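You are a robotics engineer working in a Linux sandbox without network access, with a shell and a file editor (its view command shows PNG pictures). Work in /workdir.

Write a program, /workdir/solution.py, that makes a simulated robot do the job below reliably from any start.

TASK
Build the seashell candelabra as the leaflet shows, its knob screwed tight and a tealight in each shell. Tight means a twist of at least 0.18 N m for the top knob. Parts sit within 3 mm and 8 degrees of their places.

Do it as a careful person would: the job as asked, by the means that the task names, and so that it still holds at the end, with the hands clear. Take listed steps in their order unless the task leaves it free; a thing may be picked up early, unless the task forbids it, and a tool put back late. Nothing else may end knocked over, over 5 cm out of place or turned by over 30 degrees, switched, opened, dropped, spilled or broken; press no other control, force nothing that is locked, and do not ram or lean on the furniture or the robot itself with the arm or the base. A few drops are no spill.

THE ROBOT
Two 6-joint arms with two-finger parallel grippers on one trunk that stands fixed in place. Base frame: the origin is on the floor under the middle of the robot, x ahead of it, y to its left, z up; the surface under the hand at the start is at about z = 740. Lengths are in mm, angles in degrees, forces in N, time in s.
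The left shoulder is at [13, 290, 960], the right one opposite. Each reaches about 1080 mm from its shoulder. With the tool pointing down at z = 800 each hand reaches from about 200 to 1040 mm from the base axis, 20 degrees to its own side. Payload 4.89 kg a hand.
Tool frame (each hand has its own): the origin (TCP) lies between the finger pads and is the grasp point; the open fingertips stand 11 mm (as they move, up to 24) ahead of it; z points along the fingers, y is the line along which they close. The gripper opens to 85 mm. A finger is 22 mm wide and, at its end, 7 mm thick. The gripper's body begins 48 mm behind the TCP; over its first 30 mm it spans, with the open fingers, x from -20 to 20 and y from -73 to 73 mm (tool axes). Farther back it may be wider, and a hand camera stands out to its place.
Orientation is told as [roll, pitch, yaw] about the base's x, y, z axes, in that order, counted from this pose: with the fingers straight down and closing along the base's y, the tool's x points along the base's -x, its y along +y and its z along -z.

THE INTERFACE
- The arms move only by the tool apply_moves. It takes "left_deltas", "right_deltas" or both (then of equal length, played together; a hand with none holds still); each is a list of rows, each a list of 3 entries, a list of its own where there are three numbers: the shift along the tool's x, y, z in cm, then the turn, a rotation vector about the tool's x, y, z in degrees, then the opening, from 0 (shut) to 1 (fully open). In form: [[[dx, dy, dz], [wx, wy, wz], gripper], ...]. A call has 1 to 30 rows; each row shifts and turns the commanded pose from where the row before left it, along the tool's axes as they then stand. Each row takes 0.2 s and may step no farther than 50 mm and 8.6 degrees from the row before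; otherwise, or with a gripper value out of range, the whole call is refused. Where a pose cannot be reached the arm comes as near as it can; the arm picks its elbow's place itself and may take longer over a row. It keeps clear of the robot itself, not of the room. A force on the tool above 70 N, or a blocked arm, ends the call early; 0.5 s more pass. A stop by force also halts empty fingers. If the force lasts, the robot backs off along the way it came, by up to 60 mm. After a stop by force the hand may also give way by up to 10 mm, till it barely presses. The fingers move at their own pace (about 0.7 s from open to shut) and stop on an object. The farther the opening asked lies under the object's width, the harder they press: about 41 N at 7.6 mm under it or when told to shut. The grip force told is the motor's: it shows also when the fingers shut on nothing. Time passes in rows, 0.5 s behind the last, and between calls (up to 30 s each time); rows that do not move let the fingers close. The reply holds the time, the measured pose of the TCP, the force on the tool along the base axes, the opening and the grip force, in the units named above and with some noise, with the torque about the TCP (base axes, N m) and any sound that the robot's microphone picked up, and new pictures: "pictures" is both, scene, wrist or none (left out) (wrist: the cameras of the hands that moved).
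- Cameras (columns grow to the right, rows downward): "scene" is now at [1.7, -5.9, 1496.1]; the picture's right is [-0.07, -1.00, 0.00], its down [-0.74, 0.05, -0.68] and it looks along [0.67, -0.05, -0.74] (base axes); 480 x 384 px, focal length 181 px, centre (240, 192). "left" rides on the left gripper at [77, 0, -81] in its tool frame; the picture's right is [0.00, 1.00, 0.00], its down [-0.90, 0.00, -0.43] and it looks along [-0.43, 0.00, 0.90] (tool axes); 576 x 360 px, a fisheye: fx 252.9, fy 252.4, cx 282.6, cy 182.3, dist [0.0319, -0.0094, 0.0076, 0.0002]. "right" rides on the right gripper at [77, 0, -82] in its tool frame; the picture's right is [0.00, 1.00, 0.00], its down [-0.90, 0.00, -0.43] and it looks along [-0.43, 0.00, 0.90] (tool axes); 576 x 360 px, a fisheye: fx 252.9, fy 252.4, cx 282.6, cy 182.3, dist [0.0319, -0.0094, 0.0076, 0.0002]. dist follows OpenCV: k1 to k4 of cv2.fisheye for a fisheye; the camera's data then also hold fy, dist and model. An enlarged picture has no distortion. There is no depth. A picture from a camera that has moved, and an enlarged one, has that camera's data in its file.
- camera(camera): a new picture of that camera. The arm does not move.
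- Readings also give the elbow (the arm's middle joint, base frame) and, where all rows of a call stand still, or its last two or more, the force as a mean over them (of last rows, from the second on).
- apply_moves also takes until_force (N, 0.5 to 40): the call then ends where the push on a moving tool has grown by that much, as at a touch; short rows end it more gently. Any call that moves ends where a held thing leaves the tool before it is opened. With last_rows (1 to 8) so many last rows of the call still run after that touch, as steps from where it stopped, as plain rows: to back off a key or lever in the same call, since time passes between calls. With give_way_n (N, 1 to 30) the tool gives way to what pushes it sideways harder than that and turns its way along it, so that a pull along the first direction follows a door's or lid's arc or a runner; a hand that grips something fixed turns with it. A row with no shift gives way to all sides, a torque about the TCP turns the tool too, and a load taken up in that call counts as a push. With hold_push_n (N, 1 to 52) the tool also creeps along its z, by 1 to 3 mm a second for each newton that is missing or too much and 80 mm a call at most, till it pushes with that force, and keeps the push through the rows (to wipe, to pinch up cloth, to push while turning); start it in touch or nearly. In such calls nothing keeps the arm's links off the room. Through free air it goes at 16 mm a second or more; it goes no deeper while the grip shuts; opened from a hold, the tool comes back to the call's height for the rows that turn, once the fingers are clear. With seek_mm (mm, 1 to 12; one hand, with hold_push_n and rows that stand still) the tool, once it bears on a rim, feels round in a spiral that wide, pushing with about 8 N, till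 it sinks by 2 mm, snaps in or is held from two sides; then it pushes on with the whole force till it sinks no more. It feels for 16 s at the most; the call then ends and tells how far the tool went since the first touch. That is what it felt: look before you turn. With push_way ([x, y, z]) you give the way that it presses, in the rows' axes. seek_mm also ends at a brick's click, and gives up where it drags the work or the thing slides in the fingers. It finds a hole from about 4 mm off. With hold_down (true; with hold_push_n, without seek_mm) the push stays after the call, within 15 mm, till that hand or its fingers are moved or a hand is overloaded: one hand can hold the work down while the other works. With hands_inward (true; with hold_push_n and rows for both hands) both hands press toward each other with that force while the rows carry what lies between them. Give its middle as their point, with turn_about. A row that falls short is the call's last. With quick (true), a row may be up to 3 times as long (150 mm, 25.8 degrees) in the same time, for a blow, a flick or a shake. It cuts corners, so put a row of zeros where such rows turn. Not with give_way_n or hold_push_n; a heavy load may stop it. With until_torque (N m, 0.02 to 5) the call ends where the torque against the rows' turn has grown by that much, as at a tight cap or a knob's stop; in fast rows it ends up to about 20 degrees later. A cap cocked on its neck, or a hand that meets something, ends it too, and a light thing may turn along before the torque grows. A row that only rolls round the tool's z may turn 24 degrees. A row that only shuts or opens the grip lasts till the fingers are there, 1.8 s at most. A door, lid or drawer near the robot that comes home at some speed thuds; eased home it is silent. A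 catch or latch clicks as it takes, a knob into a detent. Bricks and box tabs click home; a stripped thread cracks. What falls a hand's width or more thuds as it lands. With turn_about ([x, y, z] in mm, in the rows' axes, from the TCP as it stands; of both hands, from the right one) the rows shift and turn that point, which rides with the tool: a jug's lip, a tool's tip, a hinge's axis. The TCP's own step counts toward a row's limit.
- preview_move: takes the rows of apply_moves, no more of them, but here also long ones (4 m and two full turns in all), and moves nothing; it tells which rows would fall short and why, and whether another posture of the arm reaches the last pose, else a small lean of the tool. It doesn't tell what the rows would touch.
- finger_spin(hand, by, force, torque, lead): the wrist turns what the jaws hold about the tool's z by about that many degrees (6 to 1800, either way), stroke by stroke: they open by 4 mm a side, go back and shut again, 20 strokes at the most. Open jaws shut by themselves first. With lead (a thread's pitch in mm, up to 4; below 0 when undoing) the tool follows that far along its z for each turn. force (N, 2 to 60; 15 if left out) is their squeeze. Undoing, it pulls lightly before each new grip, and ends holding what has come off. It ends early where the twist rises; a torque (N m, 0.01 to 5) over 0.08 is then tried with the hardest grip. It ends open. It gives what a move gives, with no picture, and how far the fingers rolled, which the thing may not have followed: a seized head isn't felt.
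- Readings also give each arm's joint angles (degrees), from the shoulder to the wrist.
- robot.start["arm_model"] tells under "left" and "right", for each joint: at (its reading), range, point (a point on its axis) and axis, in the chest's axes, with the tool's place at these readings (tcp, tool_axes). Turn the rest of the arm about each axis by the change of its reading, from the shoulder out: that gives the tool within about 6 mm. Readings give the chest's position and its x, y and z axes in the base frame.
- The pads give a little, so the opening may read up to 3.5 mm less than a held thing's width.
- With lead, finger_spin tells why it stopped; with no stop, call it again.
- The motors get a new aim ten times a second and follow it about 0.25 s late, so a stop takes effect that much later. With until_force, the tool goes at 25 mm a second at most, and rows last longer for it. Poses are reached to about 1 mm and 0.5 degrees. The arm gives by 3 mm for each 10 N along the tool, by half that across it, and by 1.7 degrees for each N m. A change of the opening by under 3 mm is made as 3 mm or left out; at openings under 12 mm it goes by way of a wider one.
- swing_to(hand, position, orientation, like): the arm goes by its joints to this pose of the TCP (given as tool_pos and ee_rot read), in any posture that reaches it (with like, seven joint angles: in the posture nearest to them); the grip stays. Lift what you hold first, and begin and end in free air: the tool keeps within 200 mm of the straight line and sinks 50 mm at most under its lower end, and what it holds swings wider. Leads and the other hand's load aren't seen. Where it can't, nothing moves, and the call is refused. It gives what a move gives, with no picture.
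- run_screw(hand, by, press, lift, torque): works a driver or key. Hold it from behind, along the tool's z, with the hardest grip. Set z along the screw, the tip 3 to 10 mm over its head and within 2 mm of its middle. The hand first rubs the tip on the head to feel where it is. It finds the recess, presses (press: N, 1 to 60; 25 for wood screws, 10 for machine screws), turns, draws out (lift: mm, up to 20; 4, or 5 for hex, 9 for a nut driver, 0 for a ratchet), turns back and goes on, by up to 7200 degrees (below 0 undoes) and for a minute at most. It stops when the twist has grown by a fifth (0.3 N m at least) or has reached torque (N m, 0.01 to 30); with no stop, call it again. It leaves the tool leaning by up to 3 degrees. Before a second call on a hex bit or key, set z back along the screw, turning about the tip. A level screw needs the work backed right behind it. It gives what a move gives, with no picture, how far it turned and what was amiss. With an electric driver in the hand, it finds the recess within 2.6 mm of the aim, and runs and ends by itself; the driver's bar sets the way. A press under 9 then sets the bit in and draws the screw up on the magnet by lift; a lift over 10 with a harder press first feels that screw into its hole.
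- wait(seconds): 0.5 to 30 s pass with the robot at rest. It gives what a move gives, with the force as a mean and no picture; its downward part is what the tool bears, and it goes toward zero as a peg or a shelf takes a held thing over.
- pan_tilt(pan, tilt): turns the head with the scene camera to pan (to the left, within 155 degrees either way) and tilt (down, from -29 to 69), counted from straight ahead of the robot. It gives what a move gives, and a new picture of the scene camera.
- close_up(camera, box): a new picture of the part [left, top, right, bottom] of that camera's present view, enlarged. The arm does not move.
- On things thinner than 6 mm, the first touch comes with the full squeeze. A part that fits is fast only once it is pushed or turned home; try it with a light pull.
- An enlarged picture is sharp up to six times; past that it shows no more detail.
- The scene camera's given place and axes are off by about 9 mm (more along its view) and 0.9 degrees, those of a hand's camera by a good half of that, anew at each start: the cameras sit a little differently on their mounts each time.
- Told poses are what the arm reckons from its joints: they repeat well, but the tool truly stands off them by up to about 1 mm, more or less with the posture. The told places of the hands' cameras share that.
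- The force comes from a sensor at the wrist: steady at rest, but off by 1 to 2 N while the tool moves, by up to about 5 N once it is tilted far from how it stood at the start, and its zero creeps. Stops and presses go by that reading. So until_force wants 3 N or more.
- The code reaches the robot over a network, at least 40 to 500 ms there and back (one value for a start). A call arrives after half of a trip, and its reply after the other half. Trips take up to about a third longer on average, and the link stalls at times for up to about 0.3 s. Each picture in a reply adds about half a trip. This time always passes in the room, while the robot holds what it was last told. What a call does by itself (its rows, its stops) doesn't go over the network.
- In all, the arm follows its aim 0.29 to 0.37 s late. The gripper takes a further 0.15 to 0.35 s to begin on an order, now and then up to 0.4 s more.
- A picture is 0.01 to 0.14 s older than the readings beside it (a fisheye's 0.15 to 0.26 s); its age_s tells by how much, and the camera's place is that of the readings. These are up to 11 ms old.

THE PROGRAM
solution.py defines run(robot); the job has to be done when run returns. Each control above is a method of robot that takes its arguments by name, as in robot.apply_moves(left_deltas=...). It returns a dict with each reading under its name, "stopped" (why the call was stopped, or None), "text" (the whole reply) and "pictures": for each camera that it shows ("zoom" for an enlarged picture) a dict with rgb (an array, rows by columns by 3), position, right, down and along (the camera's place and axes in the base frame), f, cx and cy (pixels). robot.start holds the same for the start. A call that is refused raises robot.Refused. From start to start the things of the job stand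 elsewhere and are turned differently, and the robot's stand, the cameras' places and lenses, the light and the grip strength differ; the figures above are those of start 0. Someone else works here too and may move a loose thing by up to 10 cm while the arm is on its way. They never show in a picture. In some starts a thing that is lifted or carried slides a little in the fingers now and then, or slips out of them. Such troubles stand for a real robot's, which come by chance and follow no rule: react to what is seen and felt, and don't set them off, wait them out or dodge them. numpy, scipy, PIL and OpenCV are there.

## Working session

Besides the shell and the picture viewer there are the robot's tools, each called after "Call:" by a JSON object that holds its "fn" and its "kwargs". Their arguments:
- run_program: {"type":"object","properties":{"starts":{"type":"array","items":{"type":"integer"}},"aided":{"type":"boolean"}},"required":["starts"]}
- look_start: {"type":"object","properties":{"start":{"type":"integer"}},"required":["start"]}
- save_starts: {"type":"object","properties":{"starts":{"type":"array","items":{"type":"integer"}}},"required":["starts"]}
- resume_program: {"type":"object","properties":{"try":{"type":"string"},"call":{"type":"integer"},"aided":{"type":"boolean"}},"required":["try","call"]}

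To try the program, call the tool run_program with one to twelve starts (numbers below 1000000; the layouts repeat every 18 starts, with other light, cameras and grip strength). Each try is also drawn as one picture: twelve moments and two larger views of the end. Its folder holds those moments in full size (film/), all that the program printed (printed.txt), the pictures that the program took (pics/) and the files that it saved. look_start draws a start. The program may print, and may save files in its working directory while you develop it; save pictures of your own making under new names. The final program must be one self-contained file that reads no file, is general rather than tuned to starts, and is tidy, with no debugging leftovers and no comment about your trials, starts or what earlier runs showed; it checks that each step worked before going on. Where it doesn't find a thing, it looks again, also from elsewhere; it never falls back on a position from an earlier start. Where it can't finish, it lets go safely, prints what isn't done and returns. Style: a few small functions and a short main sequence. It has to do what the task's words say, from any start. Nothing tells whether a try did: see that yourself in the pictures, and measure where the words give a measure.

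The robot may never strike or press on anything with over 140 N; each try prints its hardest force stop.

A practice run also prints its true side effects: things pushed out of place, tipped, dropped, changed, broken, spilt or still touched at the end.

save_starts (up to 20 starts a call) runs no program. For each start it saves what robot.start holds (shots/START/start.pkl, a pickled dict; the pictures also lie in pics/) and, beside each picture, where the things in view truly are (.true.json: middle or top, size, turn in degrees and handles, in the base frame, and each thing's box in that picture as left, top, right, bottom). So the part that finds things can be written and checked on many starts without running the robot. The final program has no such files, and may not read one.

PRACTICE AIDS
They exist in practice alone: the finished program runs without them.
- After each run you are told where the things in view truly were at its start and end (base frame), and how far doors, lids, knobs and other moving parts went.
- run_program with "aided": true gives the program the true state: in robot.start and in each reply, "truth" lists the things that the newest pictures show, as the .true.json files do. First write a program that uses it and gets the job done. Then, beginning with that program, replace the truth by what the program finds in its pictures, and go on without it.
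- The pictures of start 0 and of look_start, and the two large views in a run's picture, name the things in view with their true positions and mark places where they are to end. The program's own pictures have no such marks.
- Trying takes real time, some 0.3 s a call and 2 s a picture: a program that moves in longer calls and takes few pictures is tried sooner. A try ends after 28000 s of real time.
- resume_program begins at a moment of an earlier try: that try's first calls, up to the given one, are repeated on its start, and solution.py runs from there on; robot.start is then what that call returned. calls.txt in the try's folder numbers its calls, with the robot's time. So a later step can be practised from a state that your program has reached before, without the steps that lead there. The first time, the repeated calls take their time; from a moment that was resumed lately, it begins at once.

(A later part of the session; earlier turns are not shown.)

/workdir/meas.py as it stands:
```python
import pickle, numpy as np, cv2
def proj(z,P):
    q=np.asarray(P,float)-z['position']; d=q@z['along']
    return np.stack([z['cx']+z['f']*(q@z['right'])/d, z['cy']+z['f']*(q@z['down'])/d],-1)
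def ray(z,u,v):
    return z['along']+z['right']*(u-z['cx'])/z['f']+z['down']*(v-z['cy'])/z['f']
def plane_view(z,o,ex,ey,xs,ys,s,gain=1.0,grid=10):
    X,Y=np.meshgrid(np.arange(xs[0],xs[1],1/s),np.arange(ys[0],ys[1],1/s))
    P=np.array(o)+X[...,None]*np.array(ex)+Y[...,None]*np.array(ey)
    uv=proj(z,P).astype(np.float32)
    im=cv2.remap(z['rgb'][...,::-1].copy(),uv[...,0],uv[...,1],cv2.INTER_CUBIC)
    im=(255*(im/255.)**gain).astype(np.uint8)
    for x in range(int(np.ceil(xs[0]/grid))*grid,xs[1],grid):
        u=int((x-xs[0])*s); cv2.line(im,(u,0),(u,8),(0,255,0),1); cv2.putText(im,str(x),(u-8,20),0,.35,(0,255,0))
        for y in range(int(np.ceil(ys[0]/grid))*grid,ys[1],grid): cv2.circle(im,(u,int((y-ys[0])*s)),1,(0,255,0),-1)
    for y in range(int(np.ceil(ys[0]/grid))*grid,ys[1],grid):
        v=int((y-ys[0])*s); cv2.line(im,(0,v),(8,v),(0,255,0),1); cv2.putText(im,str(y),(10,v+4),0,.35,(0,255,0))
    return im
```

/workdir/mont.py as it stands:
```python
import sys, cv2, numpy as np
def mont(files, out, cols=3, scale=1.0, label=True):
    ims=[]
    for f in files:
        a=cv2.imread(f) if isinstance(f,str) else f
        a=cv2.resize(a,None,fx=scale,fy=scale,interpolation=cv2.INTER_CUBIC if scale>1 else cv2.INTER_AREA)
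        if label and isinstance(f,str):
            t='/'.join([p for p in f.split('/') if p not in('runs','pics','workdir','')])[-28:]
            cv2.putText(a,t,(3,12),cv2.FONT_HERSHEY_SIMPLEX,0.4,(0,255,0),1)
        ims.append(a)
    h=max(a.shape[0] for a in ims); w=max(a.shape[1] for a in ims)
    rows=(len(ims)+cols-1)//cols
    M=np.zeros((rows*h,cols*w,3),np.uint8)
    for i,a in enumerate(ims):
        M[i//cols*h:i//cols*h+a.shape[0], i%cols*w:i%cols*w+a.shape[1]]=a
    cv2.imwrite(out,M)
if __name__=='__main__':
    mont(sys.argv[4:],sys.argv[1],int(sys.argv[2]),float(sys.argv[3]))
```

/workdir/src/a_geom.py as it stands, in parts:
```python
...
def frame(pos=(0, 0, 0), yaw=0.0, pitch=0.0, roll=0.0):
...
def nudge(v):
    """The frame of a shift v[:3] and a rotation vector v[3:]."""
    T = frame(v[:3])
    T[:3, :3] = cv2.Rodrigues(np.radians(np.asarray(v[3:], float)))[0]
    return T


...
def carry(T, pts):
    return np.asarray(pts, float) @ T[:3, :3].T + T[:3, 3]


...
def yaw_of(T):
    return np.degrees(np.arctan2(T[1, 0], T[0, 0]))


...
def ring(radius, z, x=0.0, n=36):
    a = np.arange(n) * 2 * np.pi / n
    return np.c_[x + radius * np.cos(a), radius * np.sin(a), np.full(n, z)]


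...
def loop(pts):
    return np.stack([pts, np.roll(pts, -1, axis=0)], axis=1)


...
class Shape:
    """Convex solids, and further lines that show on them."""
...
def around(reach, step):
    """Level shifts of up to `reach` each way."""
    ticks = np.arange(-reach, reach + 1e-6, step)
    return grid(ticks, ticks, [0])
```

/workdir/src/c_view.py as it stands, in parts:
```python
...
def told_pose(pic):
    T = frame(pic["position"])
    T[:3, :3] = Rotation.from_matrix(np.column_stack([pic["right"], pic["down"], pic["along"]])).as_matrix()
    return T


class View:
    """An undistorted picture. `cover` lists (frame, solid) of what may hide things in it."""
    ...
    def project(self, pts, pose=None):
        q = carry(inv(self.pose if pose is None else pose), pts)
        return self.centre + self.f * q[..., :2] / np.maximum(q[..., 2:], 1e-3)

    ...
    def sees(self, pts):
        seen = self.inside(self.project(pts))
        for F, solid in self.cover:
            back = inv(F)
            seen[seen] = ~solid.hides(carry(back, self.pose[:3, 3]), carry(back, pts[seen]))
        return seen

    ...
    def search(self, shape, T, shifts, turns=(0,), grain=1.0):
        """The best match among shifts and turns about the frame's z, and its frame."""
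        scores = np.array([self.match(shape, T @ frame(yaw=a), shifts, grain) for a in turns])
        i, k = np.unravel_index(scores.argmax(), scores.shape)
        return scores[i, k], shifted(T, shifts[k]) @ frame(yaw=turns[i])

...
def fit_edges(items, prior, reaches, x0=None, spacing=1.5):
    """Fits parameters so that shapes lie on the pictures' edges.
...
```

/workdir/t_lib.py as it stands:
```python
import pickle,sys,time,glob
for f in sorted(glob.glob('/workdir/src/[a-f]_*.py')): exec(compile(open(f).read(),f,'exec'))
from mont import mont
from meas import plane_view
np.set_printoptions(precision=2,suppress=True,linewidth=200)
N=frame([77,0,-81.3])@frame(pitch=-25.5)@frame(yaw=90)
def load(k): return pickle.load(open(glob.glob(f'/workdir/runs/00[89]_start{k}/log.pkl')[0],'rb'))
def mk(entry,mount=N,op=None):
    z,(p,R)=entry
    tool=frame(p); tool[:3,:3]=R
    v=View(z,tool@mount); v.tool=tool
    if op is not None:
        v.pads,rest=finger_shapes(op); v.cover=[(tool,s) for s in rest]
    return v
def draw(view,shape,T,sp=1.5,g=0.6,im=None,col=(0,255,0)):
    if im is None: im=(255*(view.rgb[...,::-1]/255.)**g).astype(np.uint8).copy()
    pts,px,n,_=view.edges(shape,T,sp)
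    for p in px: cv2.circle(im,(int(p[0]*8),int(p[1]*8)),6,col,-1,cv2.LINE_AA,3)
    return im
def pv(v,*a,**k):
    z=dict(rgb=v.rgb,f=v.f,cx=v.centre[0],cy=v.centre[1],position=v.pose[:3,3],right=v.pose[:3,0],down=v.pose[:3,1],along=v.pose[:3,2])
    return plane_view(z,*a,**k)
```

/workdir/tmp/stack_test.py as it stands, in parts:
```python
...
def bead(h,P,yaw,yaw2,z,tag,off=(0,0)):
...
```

View /workdir/tmp/a.png

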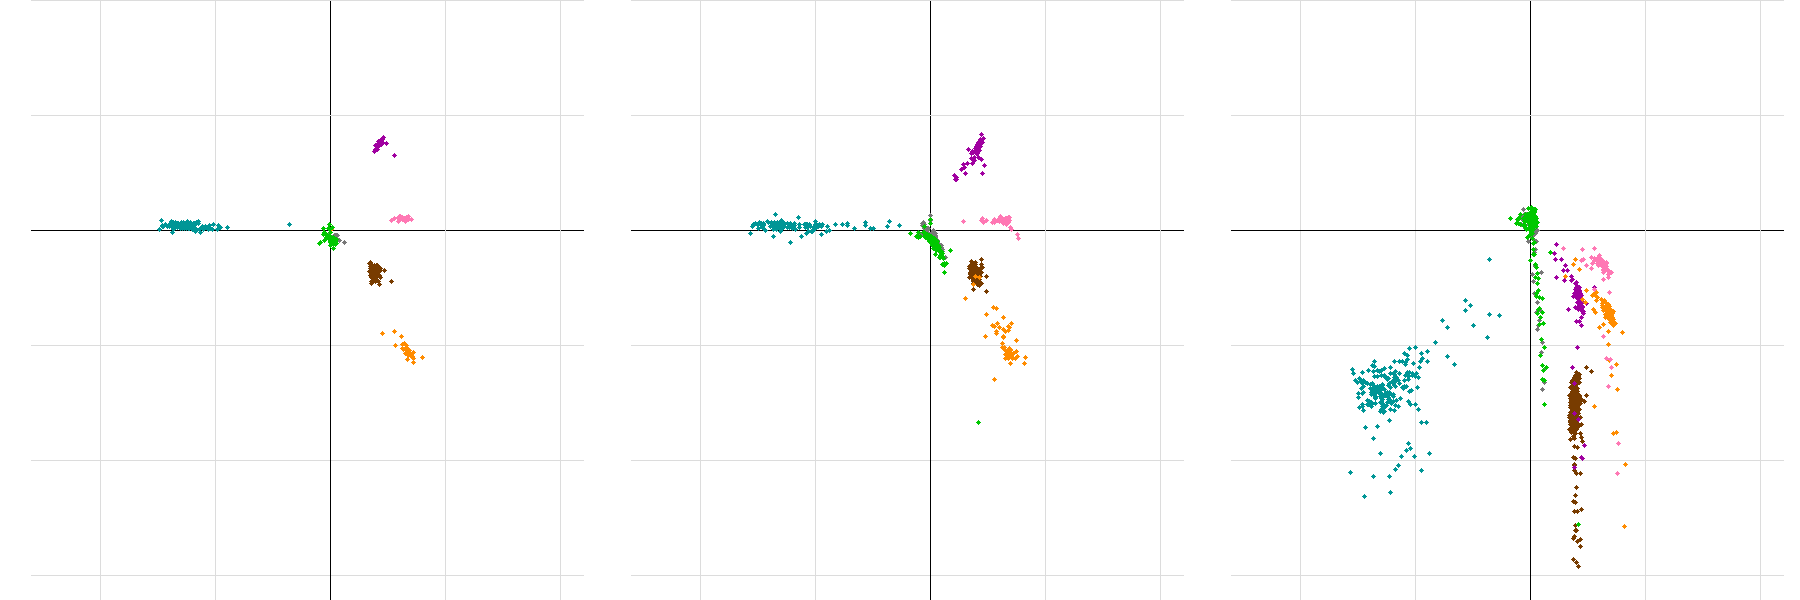

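```bash
cd /workdir
cat > tmp/r1.py <<'E'
import sys; sys.path.insert(0,'/workdir')
from t_lib import *
from scipy.optimize import least_squares
SH={'spacer bead':BEAD,'driftwood arm':ARM,'shell dish':SHELL,'tealight':TEALIGHT}
out={}; ims=[]
for k in range(18):
    L=load(k); C=told_pose(L['scene'])
    vs=[View(L[f'tile{i}{j}'],C) for i in (0,1) for j in range(3)]
    A,U=[],[]
    for t in L['truth']:
        if t['name'] not in SH: continue
        nm=t['name']; T0=frame([*t['centre'][:2],740],t['yaw'])@frame([-2.8*(nm=='shell dish'),0,0])
        for v in vs:
            if not v.sees(carry(T0,ring(60,10))).all(): continue
            s,T=v.search(SH[nm],T0,around(36,1.5),(0,),1.2)
            if s>.6: A.append(T0[:3,3]+[0,0,12]); U.append(vs[0].project(T[:3,3]+[0,0,12]))
    r=least_squares(lambda x:np.r_[(vs[0].project(np.array(A),C@nudge(x))-U).ravel(),x/[6,6,9,.6,.6,.6]],np.zeros(6),loss='soft_l1')
    out[k]=r.x; print(k,r.x,np.median(abs(r.fun)))
    if k in (0,3,6,7):
        v=View(L['scene'],C@nudge(r.x)); ims.append(pv(v,[0,0,740],[0,-1,0],[-1,0,0],(-700,700),(-1400,-250),.6,1,100))
pickle.dump(out,open('tmp/heads.pkl','wb')); mont(ims,'tmp/a.png',2,1)
E
python3 tmp/r1.py; python3 mont.py tmp/b.png 1 1 $(ls runs/008_start6/film/* | head -1); ls runs/008_start6/film | head -20
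```

```text
0 [-3.37 -1.97  9.18  0.27  0.06  0.29] 0.1915997857902454
1 [  2.86 -15.39  -9.2    0.72  -0.27  -0.55] 0.31122995967095335
2 [ -2.29  -3.88 -14.78  -0.03  -0.33  -0.3 ] 0.20017725881143633
3 [ 6.31 -2.59 16.67 -0.35 -0.05  0.12] 0.225829419290406
4 [-7.11 -1.47  2.03  0.2  -0.47 -0.25] 0.2677873463763554
5 [ 3.96 -1.75  4.99  0.2   0.57  0.5 ] 0.1865270089977713
6 [-4.88  1.72  1.12 -0.36 -0.48 -0.46] 0.18546709263240757
7 [-5.63  3.77 11.02  0.29 -0.81  0.51] 0.2571677244851571
8 [-6.84  3.66 -9.52 -0.14 -0.22  0.1 ] 0.1845424933136215
9 [ 0.71 -4.31 -3.54  0.28 -0.31  0.13] 0.16493981483137077
10 [-2.63  2.25 -5.51  0.65  0.31  0.6 ] 0.3104798672483682
11 [-7.36 -3.51  0.13  0.38 -0.63  0.5 ] 0.2925200770662144
12 [ 1.8  -3.56 22.83 -0.22  0.31 -0.19] 0.3247976056968771
13 [-1.17 -0.7  -2.69 -0.47  0.51 -0.28] 0.11339142329666213
14 [ 5.03 -1.   -4.23  0.42  0.47  0.6 ] 0.28979272721942806
15 [-3.95  0.49 10.23 -0.46  0.71 -0.34] 0.2221885955590821
16 [ 2.91 -0.25 21.62  0.83 -0.09  0.15] 0.2063919525061948
17 [  5.69  -0.3  -11.8   -0.74   0.89  -0.37] 0.18974326056718382
00_0s.png
01_12s.png
02_24s.png
03_29s.png
04_40s.png
05_52s.png
06_64s.png
07_79s.png
08_90s.png
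09_97s.png
10_110s.png
11_120s.png
```

View /workdir/tmp/a.png

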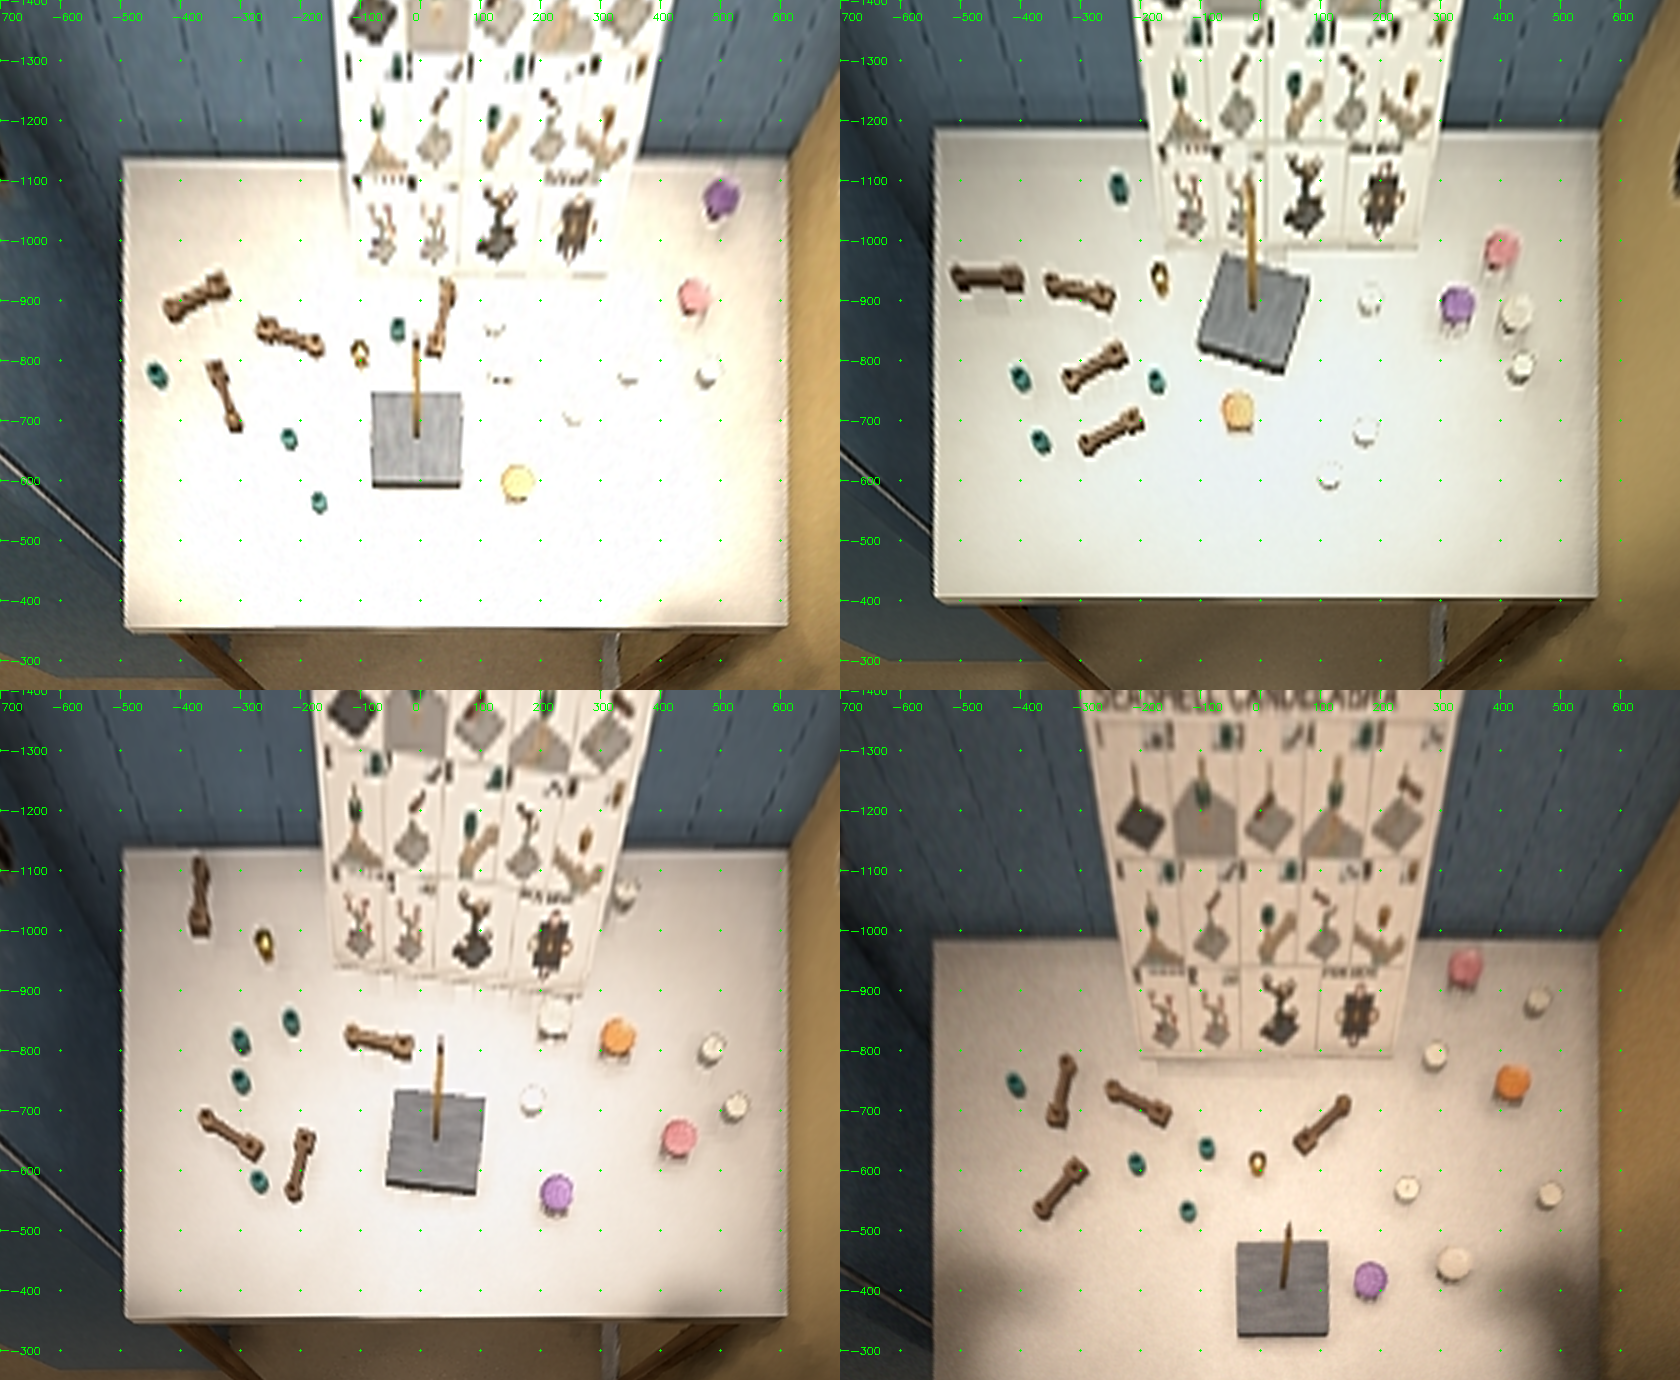

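```bash
cd /workdir; cat > tmp/r2.py <<'E'
import sys; sys.path.insert(0,'/workdir')
from t_lib import *
Hd=pickle.load(open('tmp/heads.pkl','rb')); ims=[]
def line(a,b): return Shape([],[np.array([[a,b]],float)],floor=-9)
LX=line([-1,0,0],[1,0,0])
def rect(w,h): return Shape([],[loop(np.array([[0,-w/2,0],[0,w/2,0],[0,w/2,h],[0,-w/2,h]],float))],floor=-9)
for k in range(18):
    L=load(k); C=told_pose(L['scene'])@nudge(Hd[k])
    v=View(L['scene'],C); vs=[v]+[View(L[f'tile{i}{j}'],C) for i in (0,1) for j in range(3)]
    top=Shape([],[loop(np.array([[-390,-550,0],[390,-550,0],[390,550,0],[-390,550,0]],float))],floor=-9)
    s,T=v.search(top,frame([720,0,740]),around(200,6),(-3,0,3),6)
    S=lambda x:np.diag([1+x[3]/780,1+x[4]/1100,1,1])
    x,q=fit_edges(lambda x:[(u,C,top,T@frame([*x[:2],0],x[2])@S(x)) for u in vs],[10,10,2,20,20],(12,8,5,3),spacing=10)
    T=T@frame([*x[:2],0],x[2])
    board=rect(420,297); best=max([v.search(board,frame([T[0,3]+190,0,740],a,15),around(150,5),(0,),5) for a in range(-12,13,3)],key=lambda r:r[0])
    F=lambda y:frame(best[1][:3,3]+[*y[:2],0],yaw_of(best[1])+y[2],15+y[3])@np.diag([1,1+y[4]/420,1+y[5]/297,1])
    y,q2=fit_edges(lambda y:[(u,C,board,F(y)) for u in vs],[15,15,3,10,20,20],(12,8,5,3,2),spacing=8)
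    print(k,'table',T[:2,3],round(yaw_of(T),1),x[3:],round(s,2),round(q,2),'| leaflet',(inv(T)@F(y))[:2,3],round(yaw_of(F(y)),1),y[3:],round(best[0],2),round(q2,2))
    if k in (0,3,6): ims.append(cv2.resize(draw(v,board,F(y),10,im=draw(v,top,T,15,1))[40:300,90:400],None,fx=2,fy=2))
mont(ims,'tmp/a.png',3,1)
E
python3 tmp/r2.py
```

```text
0 table [745.09 -58.95] 0.1 [-1.02  6.2 ] 0.81 0.92 | leaflet [213.37 -44.52] 0.6 [14.56  7.79  1.33] 0.58 0.86
1 table [643.24  -9.02] -0.2 [-4.93  6.09] 0.77 0.88 | leaflet [180.06  10.34] 1.7 [14.76  7.56 -1.7 ] 0.6 0.81
2 table [ 644.76 -109.25] -0.0 [-1.96  6.18] 0.81 0.92 | leaflet [212.09 -26.1 ] -0.2 [ 14.68   7.6  -10.41] 0.65 0.8
3 table [795.04  -9.68] -0.1 [-1.03  6.41] 0.83 0.92 | leaflet [209.23 -40.97] 0.7 [14.21  7.87  1.61] 0.63 0.88
4 table [ 595.52 -110.07] -0.1 [-0.5   7.14] 0.8 0.9 | leaflet [204.23   3.37] -2.4 [14.55  8.53 -7.31] 0.63 0.78
5 table [794.93 -59.38] -0.1 [-1.96  6.25] 0.83 0.94 | leaflet [219.99   0.49] 0.8 [14.25  7.64  1.17] 0.61 0.89
6 table [745.61 -58.78] 0.0 [-0.33  5.27] 0.8 0.91 | leaflet [187.08  -3.28] -7.3 [14.01  7.53  1.04] 0.64 0.88
7 table [594.69  -9.29] 0.0 [-3.09  7.64] 0.78 0.9 | leaflet [216.55  -1.17] -0.1 [ 14.79  11.19 -11.61] 0.63 0.72
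8 table [595.18  -8.49] 0.0 [-1.9   7.11] 0.76 0.89 | leaflet [217.74  -1.96] -0.1 [ 14.64  11.46 -12.4 ] 0.64 0.72
9 table [646.38 -10.56] 0.0 [2.08 7.15] 0.78 0.88 | leaflet [205.36 -23.98] 0.8 [14.23  8.54  2.22] 0.58 0.84
10 table [744.7 -59.3] 0.0 [-2.81  6.13] 0.81 0.92 | leaflet [201.87  -6.37] -2.6 [ 14.67   7.54 -10.6 ] 0.63 0.86
11 table [745.31  -9.95] -0.0 [-1.4   6.51] 0.81 0.91 | leaflet [219.8    6.29] -0.2 [14.37 10.86 -2.33] 0.65 0.79
12 table [695.52  -9.37] 0.0 [0.73 6.77] 0.81 0.9 | leaflet [211.76  14.92] -0.1 [14.17  8.29 -9.54] 0.66 0.85
13 table [744.84  -8.29] -0.1 [-0.55  5.66] 0.81 0.91 | leaflet [211.11  -8.38] 2.6 [14.04  7.42  1.32] 0.64 0.88
14 table [744.7   -9.29] -0.0 [-3.42  6.57] 0.8 0.89 | leaflet [172.6   27.16] -3.5 [14.37  7.86  0.74] 0.61 0.79
15 table [695.35  -8.92] 0.0 [1.62 7.07] 0.82 0.91 | leaflet [218.5  -63.88] -0.3 [14.19  8.45  1.86] 0.65 0.88
16 table [595.    -9.28] 0.0 [-1.96  6.9 ] 0.76 0.85 | leaflet [191.39   8.36] 0.5 [ 14.51  11.14 -11.58] 0.64 0.67
17 table [694.58  -9.82] -0.0 [-3.57  6.35] 0.79 0.89 | leaflet [192.92 -23.31] 0.4 [ 14.72   7.35 -11.16] 0.59 0.84
```

View /workdir/runs/014_start0/film/11_837s.png

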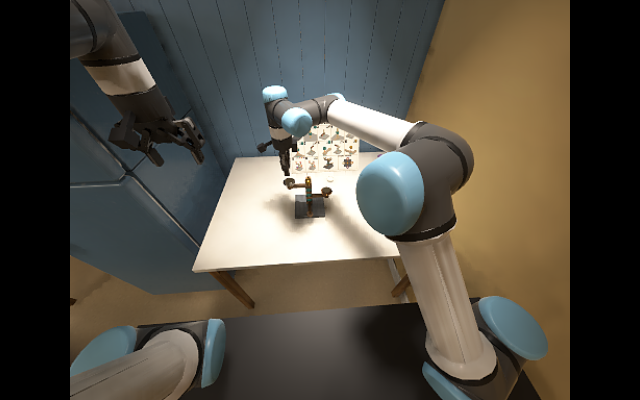

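```bash
cd /workdir && ls . src tmp runs && cat src/a_geom.py src/b_models.py
```

```text
.:
__pycache__
dev.py
meas.py
mont.py
phys.py
pics
runs
shots
solution.py
src
start0
t4.py
t5.py
t_cal.py
t_cal2.py
t_cal3.py
t_lib.py
tmp

runs:
002_start1
003_start0
004_start0
004_start1
004_start2
004_start3
004_start4
004_start5
004_start6
004_start7
004_start8
005_start0
006_start0
007_start3
008_start0
008_start1
008_start10
008_start11
008_start2
008_start3
008_start4
008_start5
008_start6
008_start7
008_start8
008_start9
009_start12
009_start13
009_start14
009_start15
009_start16
009_start17
010_start0
011_start0
012_start0
013_start0
014_start0

src:
a_geom.py
b_models.py
c_view.py

tmp:
a.png
b.png
c.png
c1.py
c2.py
c3.py
cal0.pkl
heads.pkl
k1.py
m1.py
m2.py
mounts.pkl
mounts2.pkl
r1.py
r2.py
s1.py
s2.py
stack_test.py
v1.py
v2.py
v3.py
v4.py
v5.py
import cv2
import numpy as np
from scipy import ndimage
from scipy.spatial import ConvexHull
from scipy.spatial.transform import Rotation

# ---------------------------------------------------------------- frames (4 x 4, mm and degrees)

UP = np.array([0.0, 0.0, 1.0])


def frame(pos=(0, 0, 0), yaw=0.0, pitch=0.0, roll=0.0):
    cy, cp, cr = np.cos(np.radians([yaw, pitch, roll]))
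    sy, sp, sr = np.sin(np.radians([yaw, pitch, roll]))
    return np.array([[cy * cp, cy * sp * sr - sy * cr, cy * sp * cr + sy * sr, pos[0]],
                     [sy * cp, sy * sp * sr + cy * cr, sy * sp * cr - cy * sr, pos[1]],
                     [-sp, cp * sr, cp * cr, pos[2]],
                     [0, 0, 0, 1.0]])


def nudge(v):
    """The frame of a shift v[:3] and a rotation vector v[3:]."""
    T = frame(v[:3])
    T[:3, :3] = cv2.Rodrigues(np.radians(np.asarray(v[3:], float)))[0]
    return T


def inv(T):
    return np.linalg.inv(T)


def carry(T, pts):
    return np.asarray(pts, float) @ T[:3, :3].T + T[:3, 3]


def shifted(T, by):
    return frame(by) @ T


def yaw_of(T):
    return np.degrees(np.arctan2(T[1, 0], T[0, 0]))


def lean_of(T):
    return np.degrees(np.arccos(np.clip(T[2, 2], -1, 1)))


def wrap(angle, period=360.0):
    return (angle + period / 2) % period - period / 2


def heading(yaw):
    return np.array([np.cos(np.radians(yaw)), np.sin(np.radians(yaw)), 0.0])


def tool_frame(pos, yaw=0.0, tilt=0.0):
    """Fingers down, then tilted so that they point along `yaw`, the camera trailing below."""
    return frame(pos, yaw, 180 - tilt)


def norm(v):
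    return np.linalg.norm(v, axis=-1)


# ---------------------------------------------------------------- shapes

def ring(radius, z, x=0.0, n=36):
    a = np.arange(n) * 2 * np.pi / n
    return np.c_[x + radius * np.cos(a), radius * np.sin(a), np.full(n, z)]


def square(half, z):
    return np.array([[half, half, z], [-half, half, z], [-half, -half, z], [half, -half, z]])


class Solid:
    """The convex hull of some points. Pictures show its contour, and creases of over `crease` degrees."""

    def __init__(self, *pts, drawn=True, crease=50):
        pts = np.vstack(pts).astype(float)
        hull = ConvexHull(pts)
        self.corners = pts[hull.vertices]
        self.planes = np.unique(hull.equations.round(5), axis=0)
        edges = [(*np.delete(s, k), i, j) for i, s in enumerate(hull.simplices)
                 for k, j in enumerate(hull.neighbors[i]) if j > i]
        a, b, i, j = np.array(edges).T
        bend = np.sum(hull.equations[i, :3] * hull.equations[j, :3], axis=1)
        keep = (bend < 0.9999) & drawn
        self.ends = np.stack([pts[a], pts[b]], axis=1)[keep]
        self.sides = np.stack([hull.equations[i], hull.equations[j]], axis=1)[keep]
        self.sharp = bend[keep] < np.cos(np.radians(crease))

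    def edges(self, eye):
        facing = self.sides @ np.append(eye, 1) > 0
        return self.ends[(facing[:, 0] != facing[:, 1]) | (facing[:, 0] & self.sharp)]

    def hides(self, eye, pts, slack=0.1):
        """Which sight lines from the eye to the points pass through the solid."""
        start = self.planes @ np.append(eye, 1) + slack
        rate = (pts - eye) @ self.planes[:, :3].T + 1e-12
        t = -start / rate
        enter = np.where(rate < 0, t, 0).max(axis=1)
        leave = np.where(rate > 0, t, 1).min(axis=1)
        return np.maximum(enter, 0) < np.minimum(leave, 1)


def block(x, y, z, **kw):
    return Solid([[a, b, c] for a in x for b in y for c in z], **kw)


def turned(*profile, x=0.0, **kw):
    return Solid(*[ring(r, z, x) for r, z in profile], **kw)


def loop(pts):
    return np.stack([pts, np.roll(pts, -1, axis=0)], axis=1)


def spread(ends, spacing):
    """Evenly spaced points on line pieces, and the pieces' directions there."""
    along = ends[:, 1] - ends[:, 0]
    length = norm(along)
    total = np.cumsum(length)
    at = np.arange(spacing / 2, total[-1], spacing)
    k = np.searchsorted(total, at)
    return ends[k, 1] - along[k] * ((total[k] - at) / length[k])[:, None], along[k] / length[k, None]


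class Shape:
    """Convex solids, and further lines that show on them."""

    def __init__(self, solids, lines=(), floor=1.0):
        self.solids, self.lines, self.floor = solids, list(lines), floor

    def outline(self, eye, spacing):
        """Points and directions of the edges that an eye sees, without those on the floor."""
        pts, along = spread(np.vstack([s.edges(eye) for s in self.solids] + self.lines), spacing)
        seen = pts[:, 2] > self.floor
        for s in self.solids:
            seen &= ~s.hides(eye, pts)
        return pts[seen], along[seen]


def grid(*axes):
    return np.stack(np.meshgrid(*axes, indexing="ij"), axis=-1).reshape(-1, len(axes)).astype(float)


def around(reach, step):
    """Level shifts of up to `reach` each way."""
    ticks = np.arange(-reach, reach + 1e-6, step)
    return grid(ticks, ticks, [0])


# ---------------------------------------------------------------- the hand's shape (tool frame)

def finger_tip(opening):
    return np.sqrt(57.15 ** 2 - (opening / 2 - 6.3) ** 2) - 33


def finger_shapes(opening):
    """The shape of the two pads, and solids for all that the fingers hide from the hand's camera."""
    tip, half, pads, seams, rest = finger_tip(opening), opening / 2, [], [], []
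    profile = [(10.9, -37.5), (10.9, -4.6), (9.5, -1.4), (6.3, 0)]
    for s in (1, -1):
        pads.append(Solid([[e * x, s * (half + y), tip + z] for x, z in profile for e in (1, -1) for y in (0.1, 6.7)],
                          crease=180))
        seams.append(grid([10.9], [s * (half + 1.6)], [tip - 5, tip - 37])[None])
        rest.append(Solid(grid([-8, 8], s * (half + np.array([6.7, 13])), [tip - 5]),
                          grid([-15, 15], s * (half + np.array([9, 24])), [tip - 37]), drawn=False))
        rest.append(Solid(grid([-15, 15], s * (half + np.array([0, 32])), [tip - 37.5]),
                          grid([-20, 20], [s * 8, s * 73], [-70]), drawn=False))
    return Shape(pads, seams, floor=tip - 36), pads + rest + [block((-37, 37), (-37, 37), (-80, -52), drawn=False)]


# ---------------------------------------------------------------- the parts (z = 0 is their underside)

TABLE = 740.0
PLATE_TOP, POST_TOP = 22, 173
BASE = Shape([Solid(square(74.8, 2), square(74.8, 20.4), square(73.5, PLATE_TOP), crease=180),
              Solid(square(4.95, PLATE_TOP), square(4.95, 154.9), square(2.9, 159.3), crease=20),
              turned((2.85, 159.3), (2.85, 171.6), (1.9, 172.6), crease=180)], floor=3)

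BEAD = Shape([turned((12.4, 0), (13.9, 4.5), (14.5, 10), (13.9, 15.5), (12.4, 20), crease=180)], [loop(ring(7.6, 19.95))])

HALF_ARM = 42.5
ARM = Shape([block((-57.5, -27.5), (-15, 15), (0, 15)), block((-28.5, 33.5), (-8, 8), (2, 14), crease=180),
             turned((13.5, 0), (13.5, 15), x=HALF_ARM),
             turned((3.5, 15), (3.5, 22), (2.5, 23), x=HALF_ARM, crease=180)],
            [loop(square(5.5, 15) - [HALF_ARM, 0, 0])])

KNOB = Shape([turned((11, 0), (11, 12), crease=180),
              turned((14.8, 12), (14.8, 24), (12.5, 27.5), (7, 30.2), (1, 31), crease=180)])

HALF_RIM = np.array([[30.3, 0, 20], [28.2, 5.6, 18.1], [27.9, 11.5, 19.8], [23.9, 16, 18.2], [21, 21, 19.4],
                     [15.9, 23.8, 18.4], [11.1, 26.9, 19.4], [5.6, 28.1, 18.7], [0, 28.5, 18.7], [-5.6, 28, 19.1],
                     [-10.7, 25.9, 18.6], [-15.7, 23.5, 19], [-19.7, 19.7, 18.8], [-24.2, 14, 19],
                     [-24.3, 10.1, 17.9], [-24.4, 4.9, 16.7], [-24.5, 0, 16.4]])
RIM = np.vstack([HALF_RIM, (HALF_RIM * [1, -1, 1])[-2:0:-1]])
SHELL = Shape([turned((11, 0), (11, 9), drawn=False), turned((14, 9), (24, 16), drawn=False)], [loop(RIM)])

TEALIGHT = Shape([turned((19, 0), (19, 14), drawn=False)], [loop(ring(17.5, 15.2))])
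```

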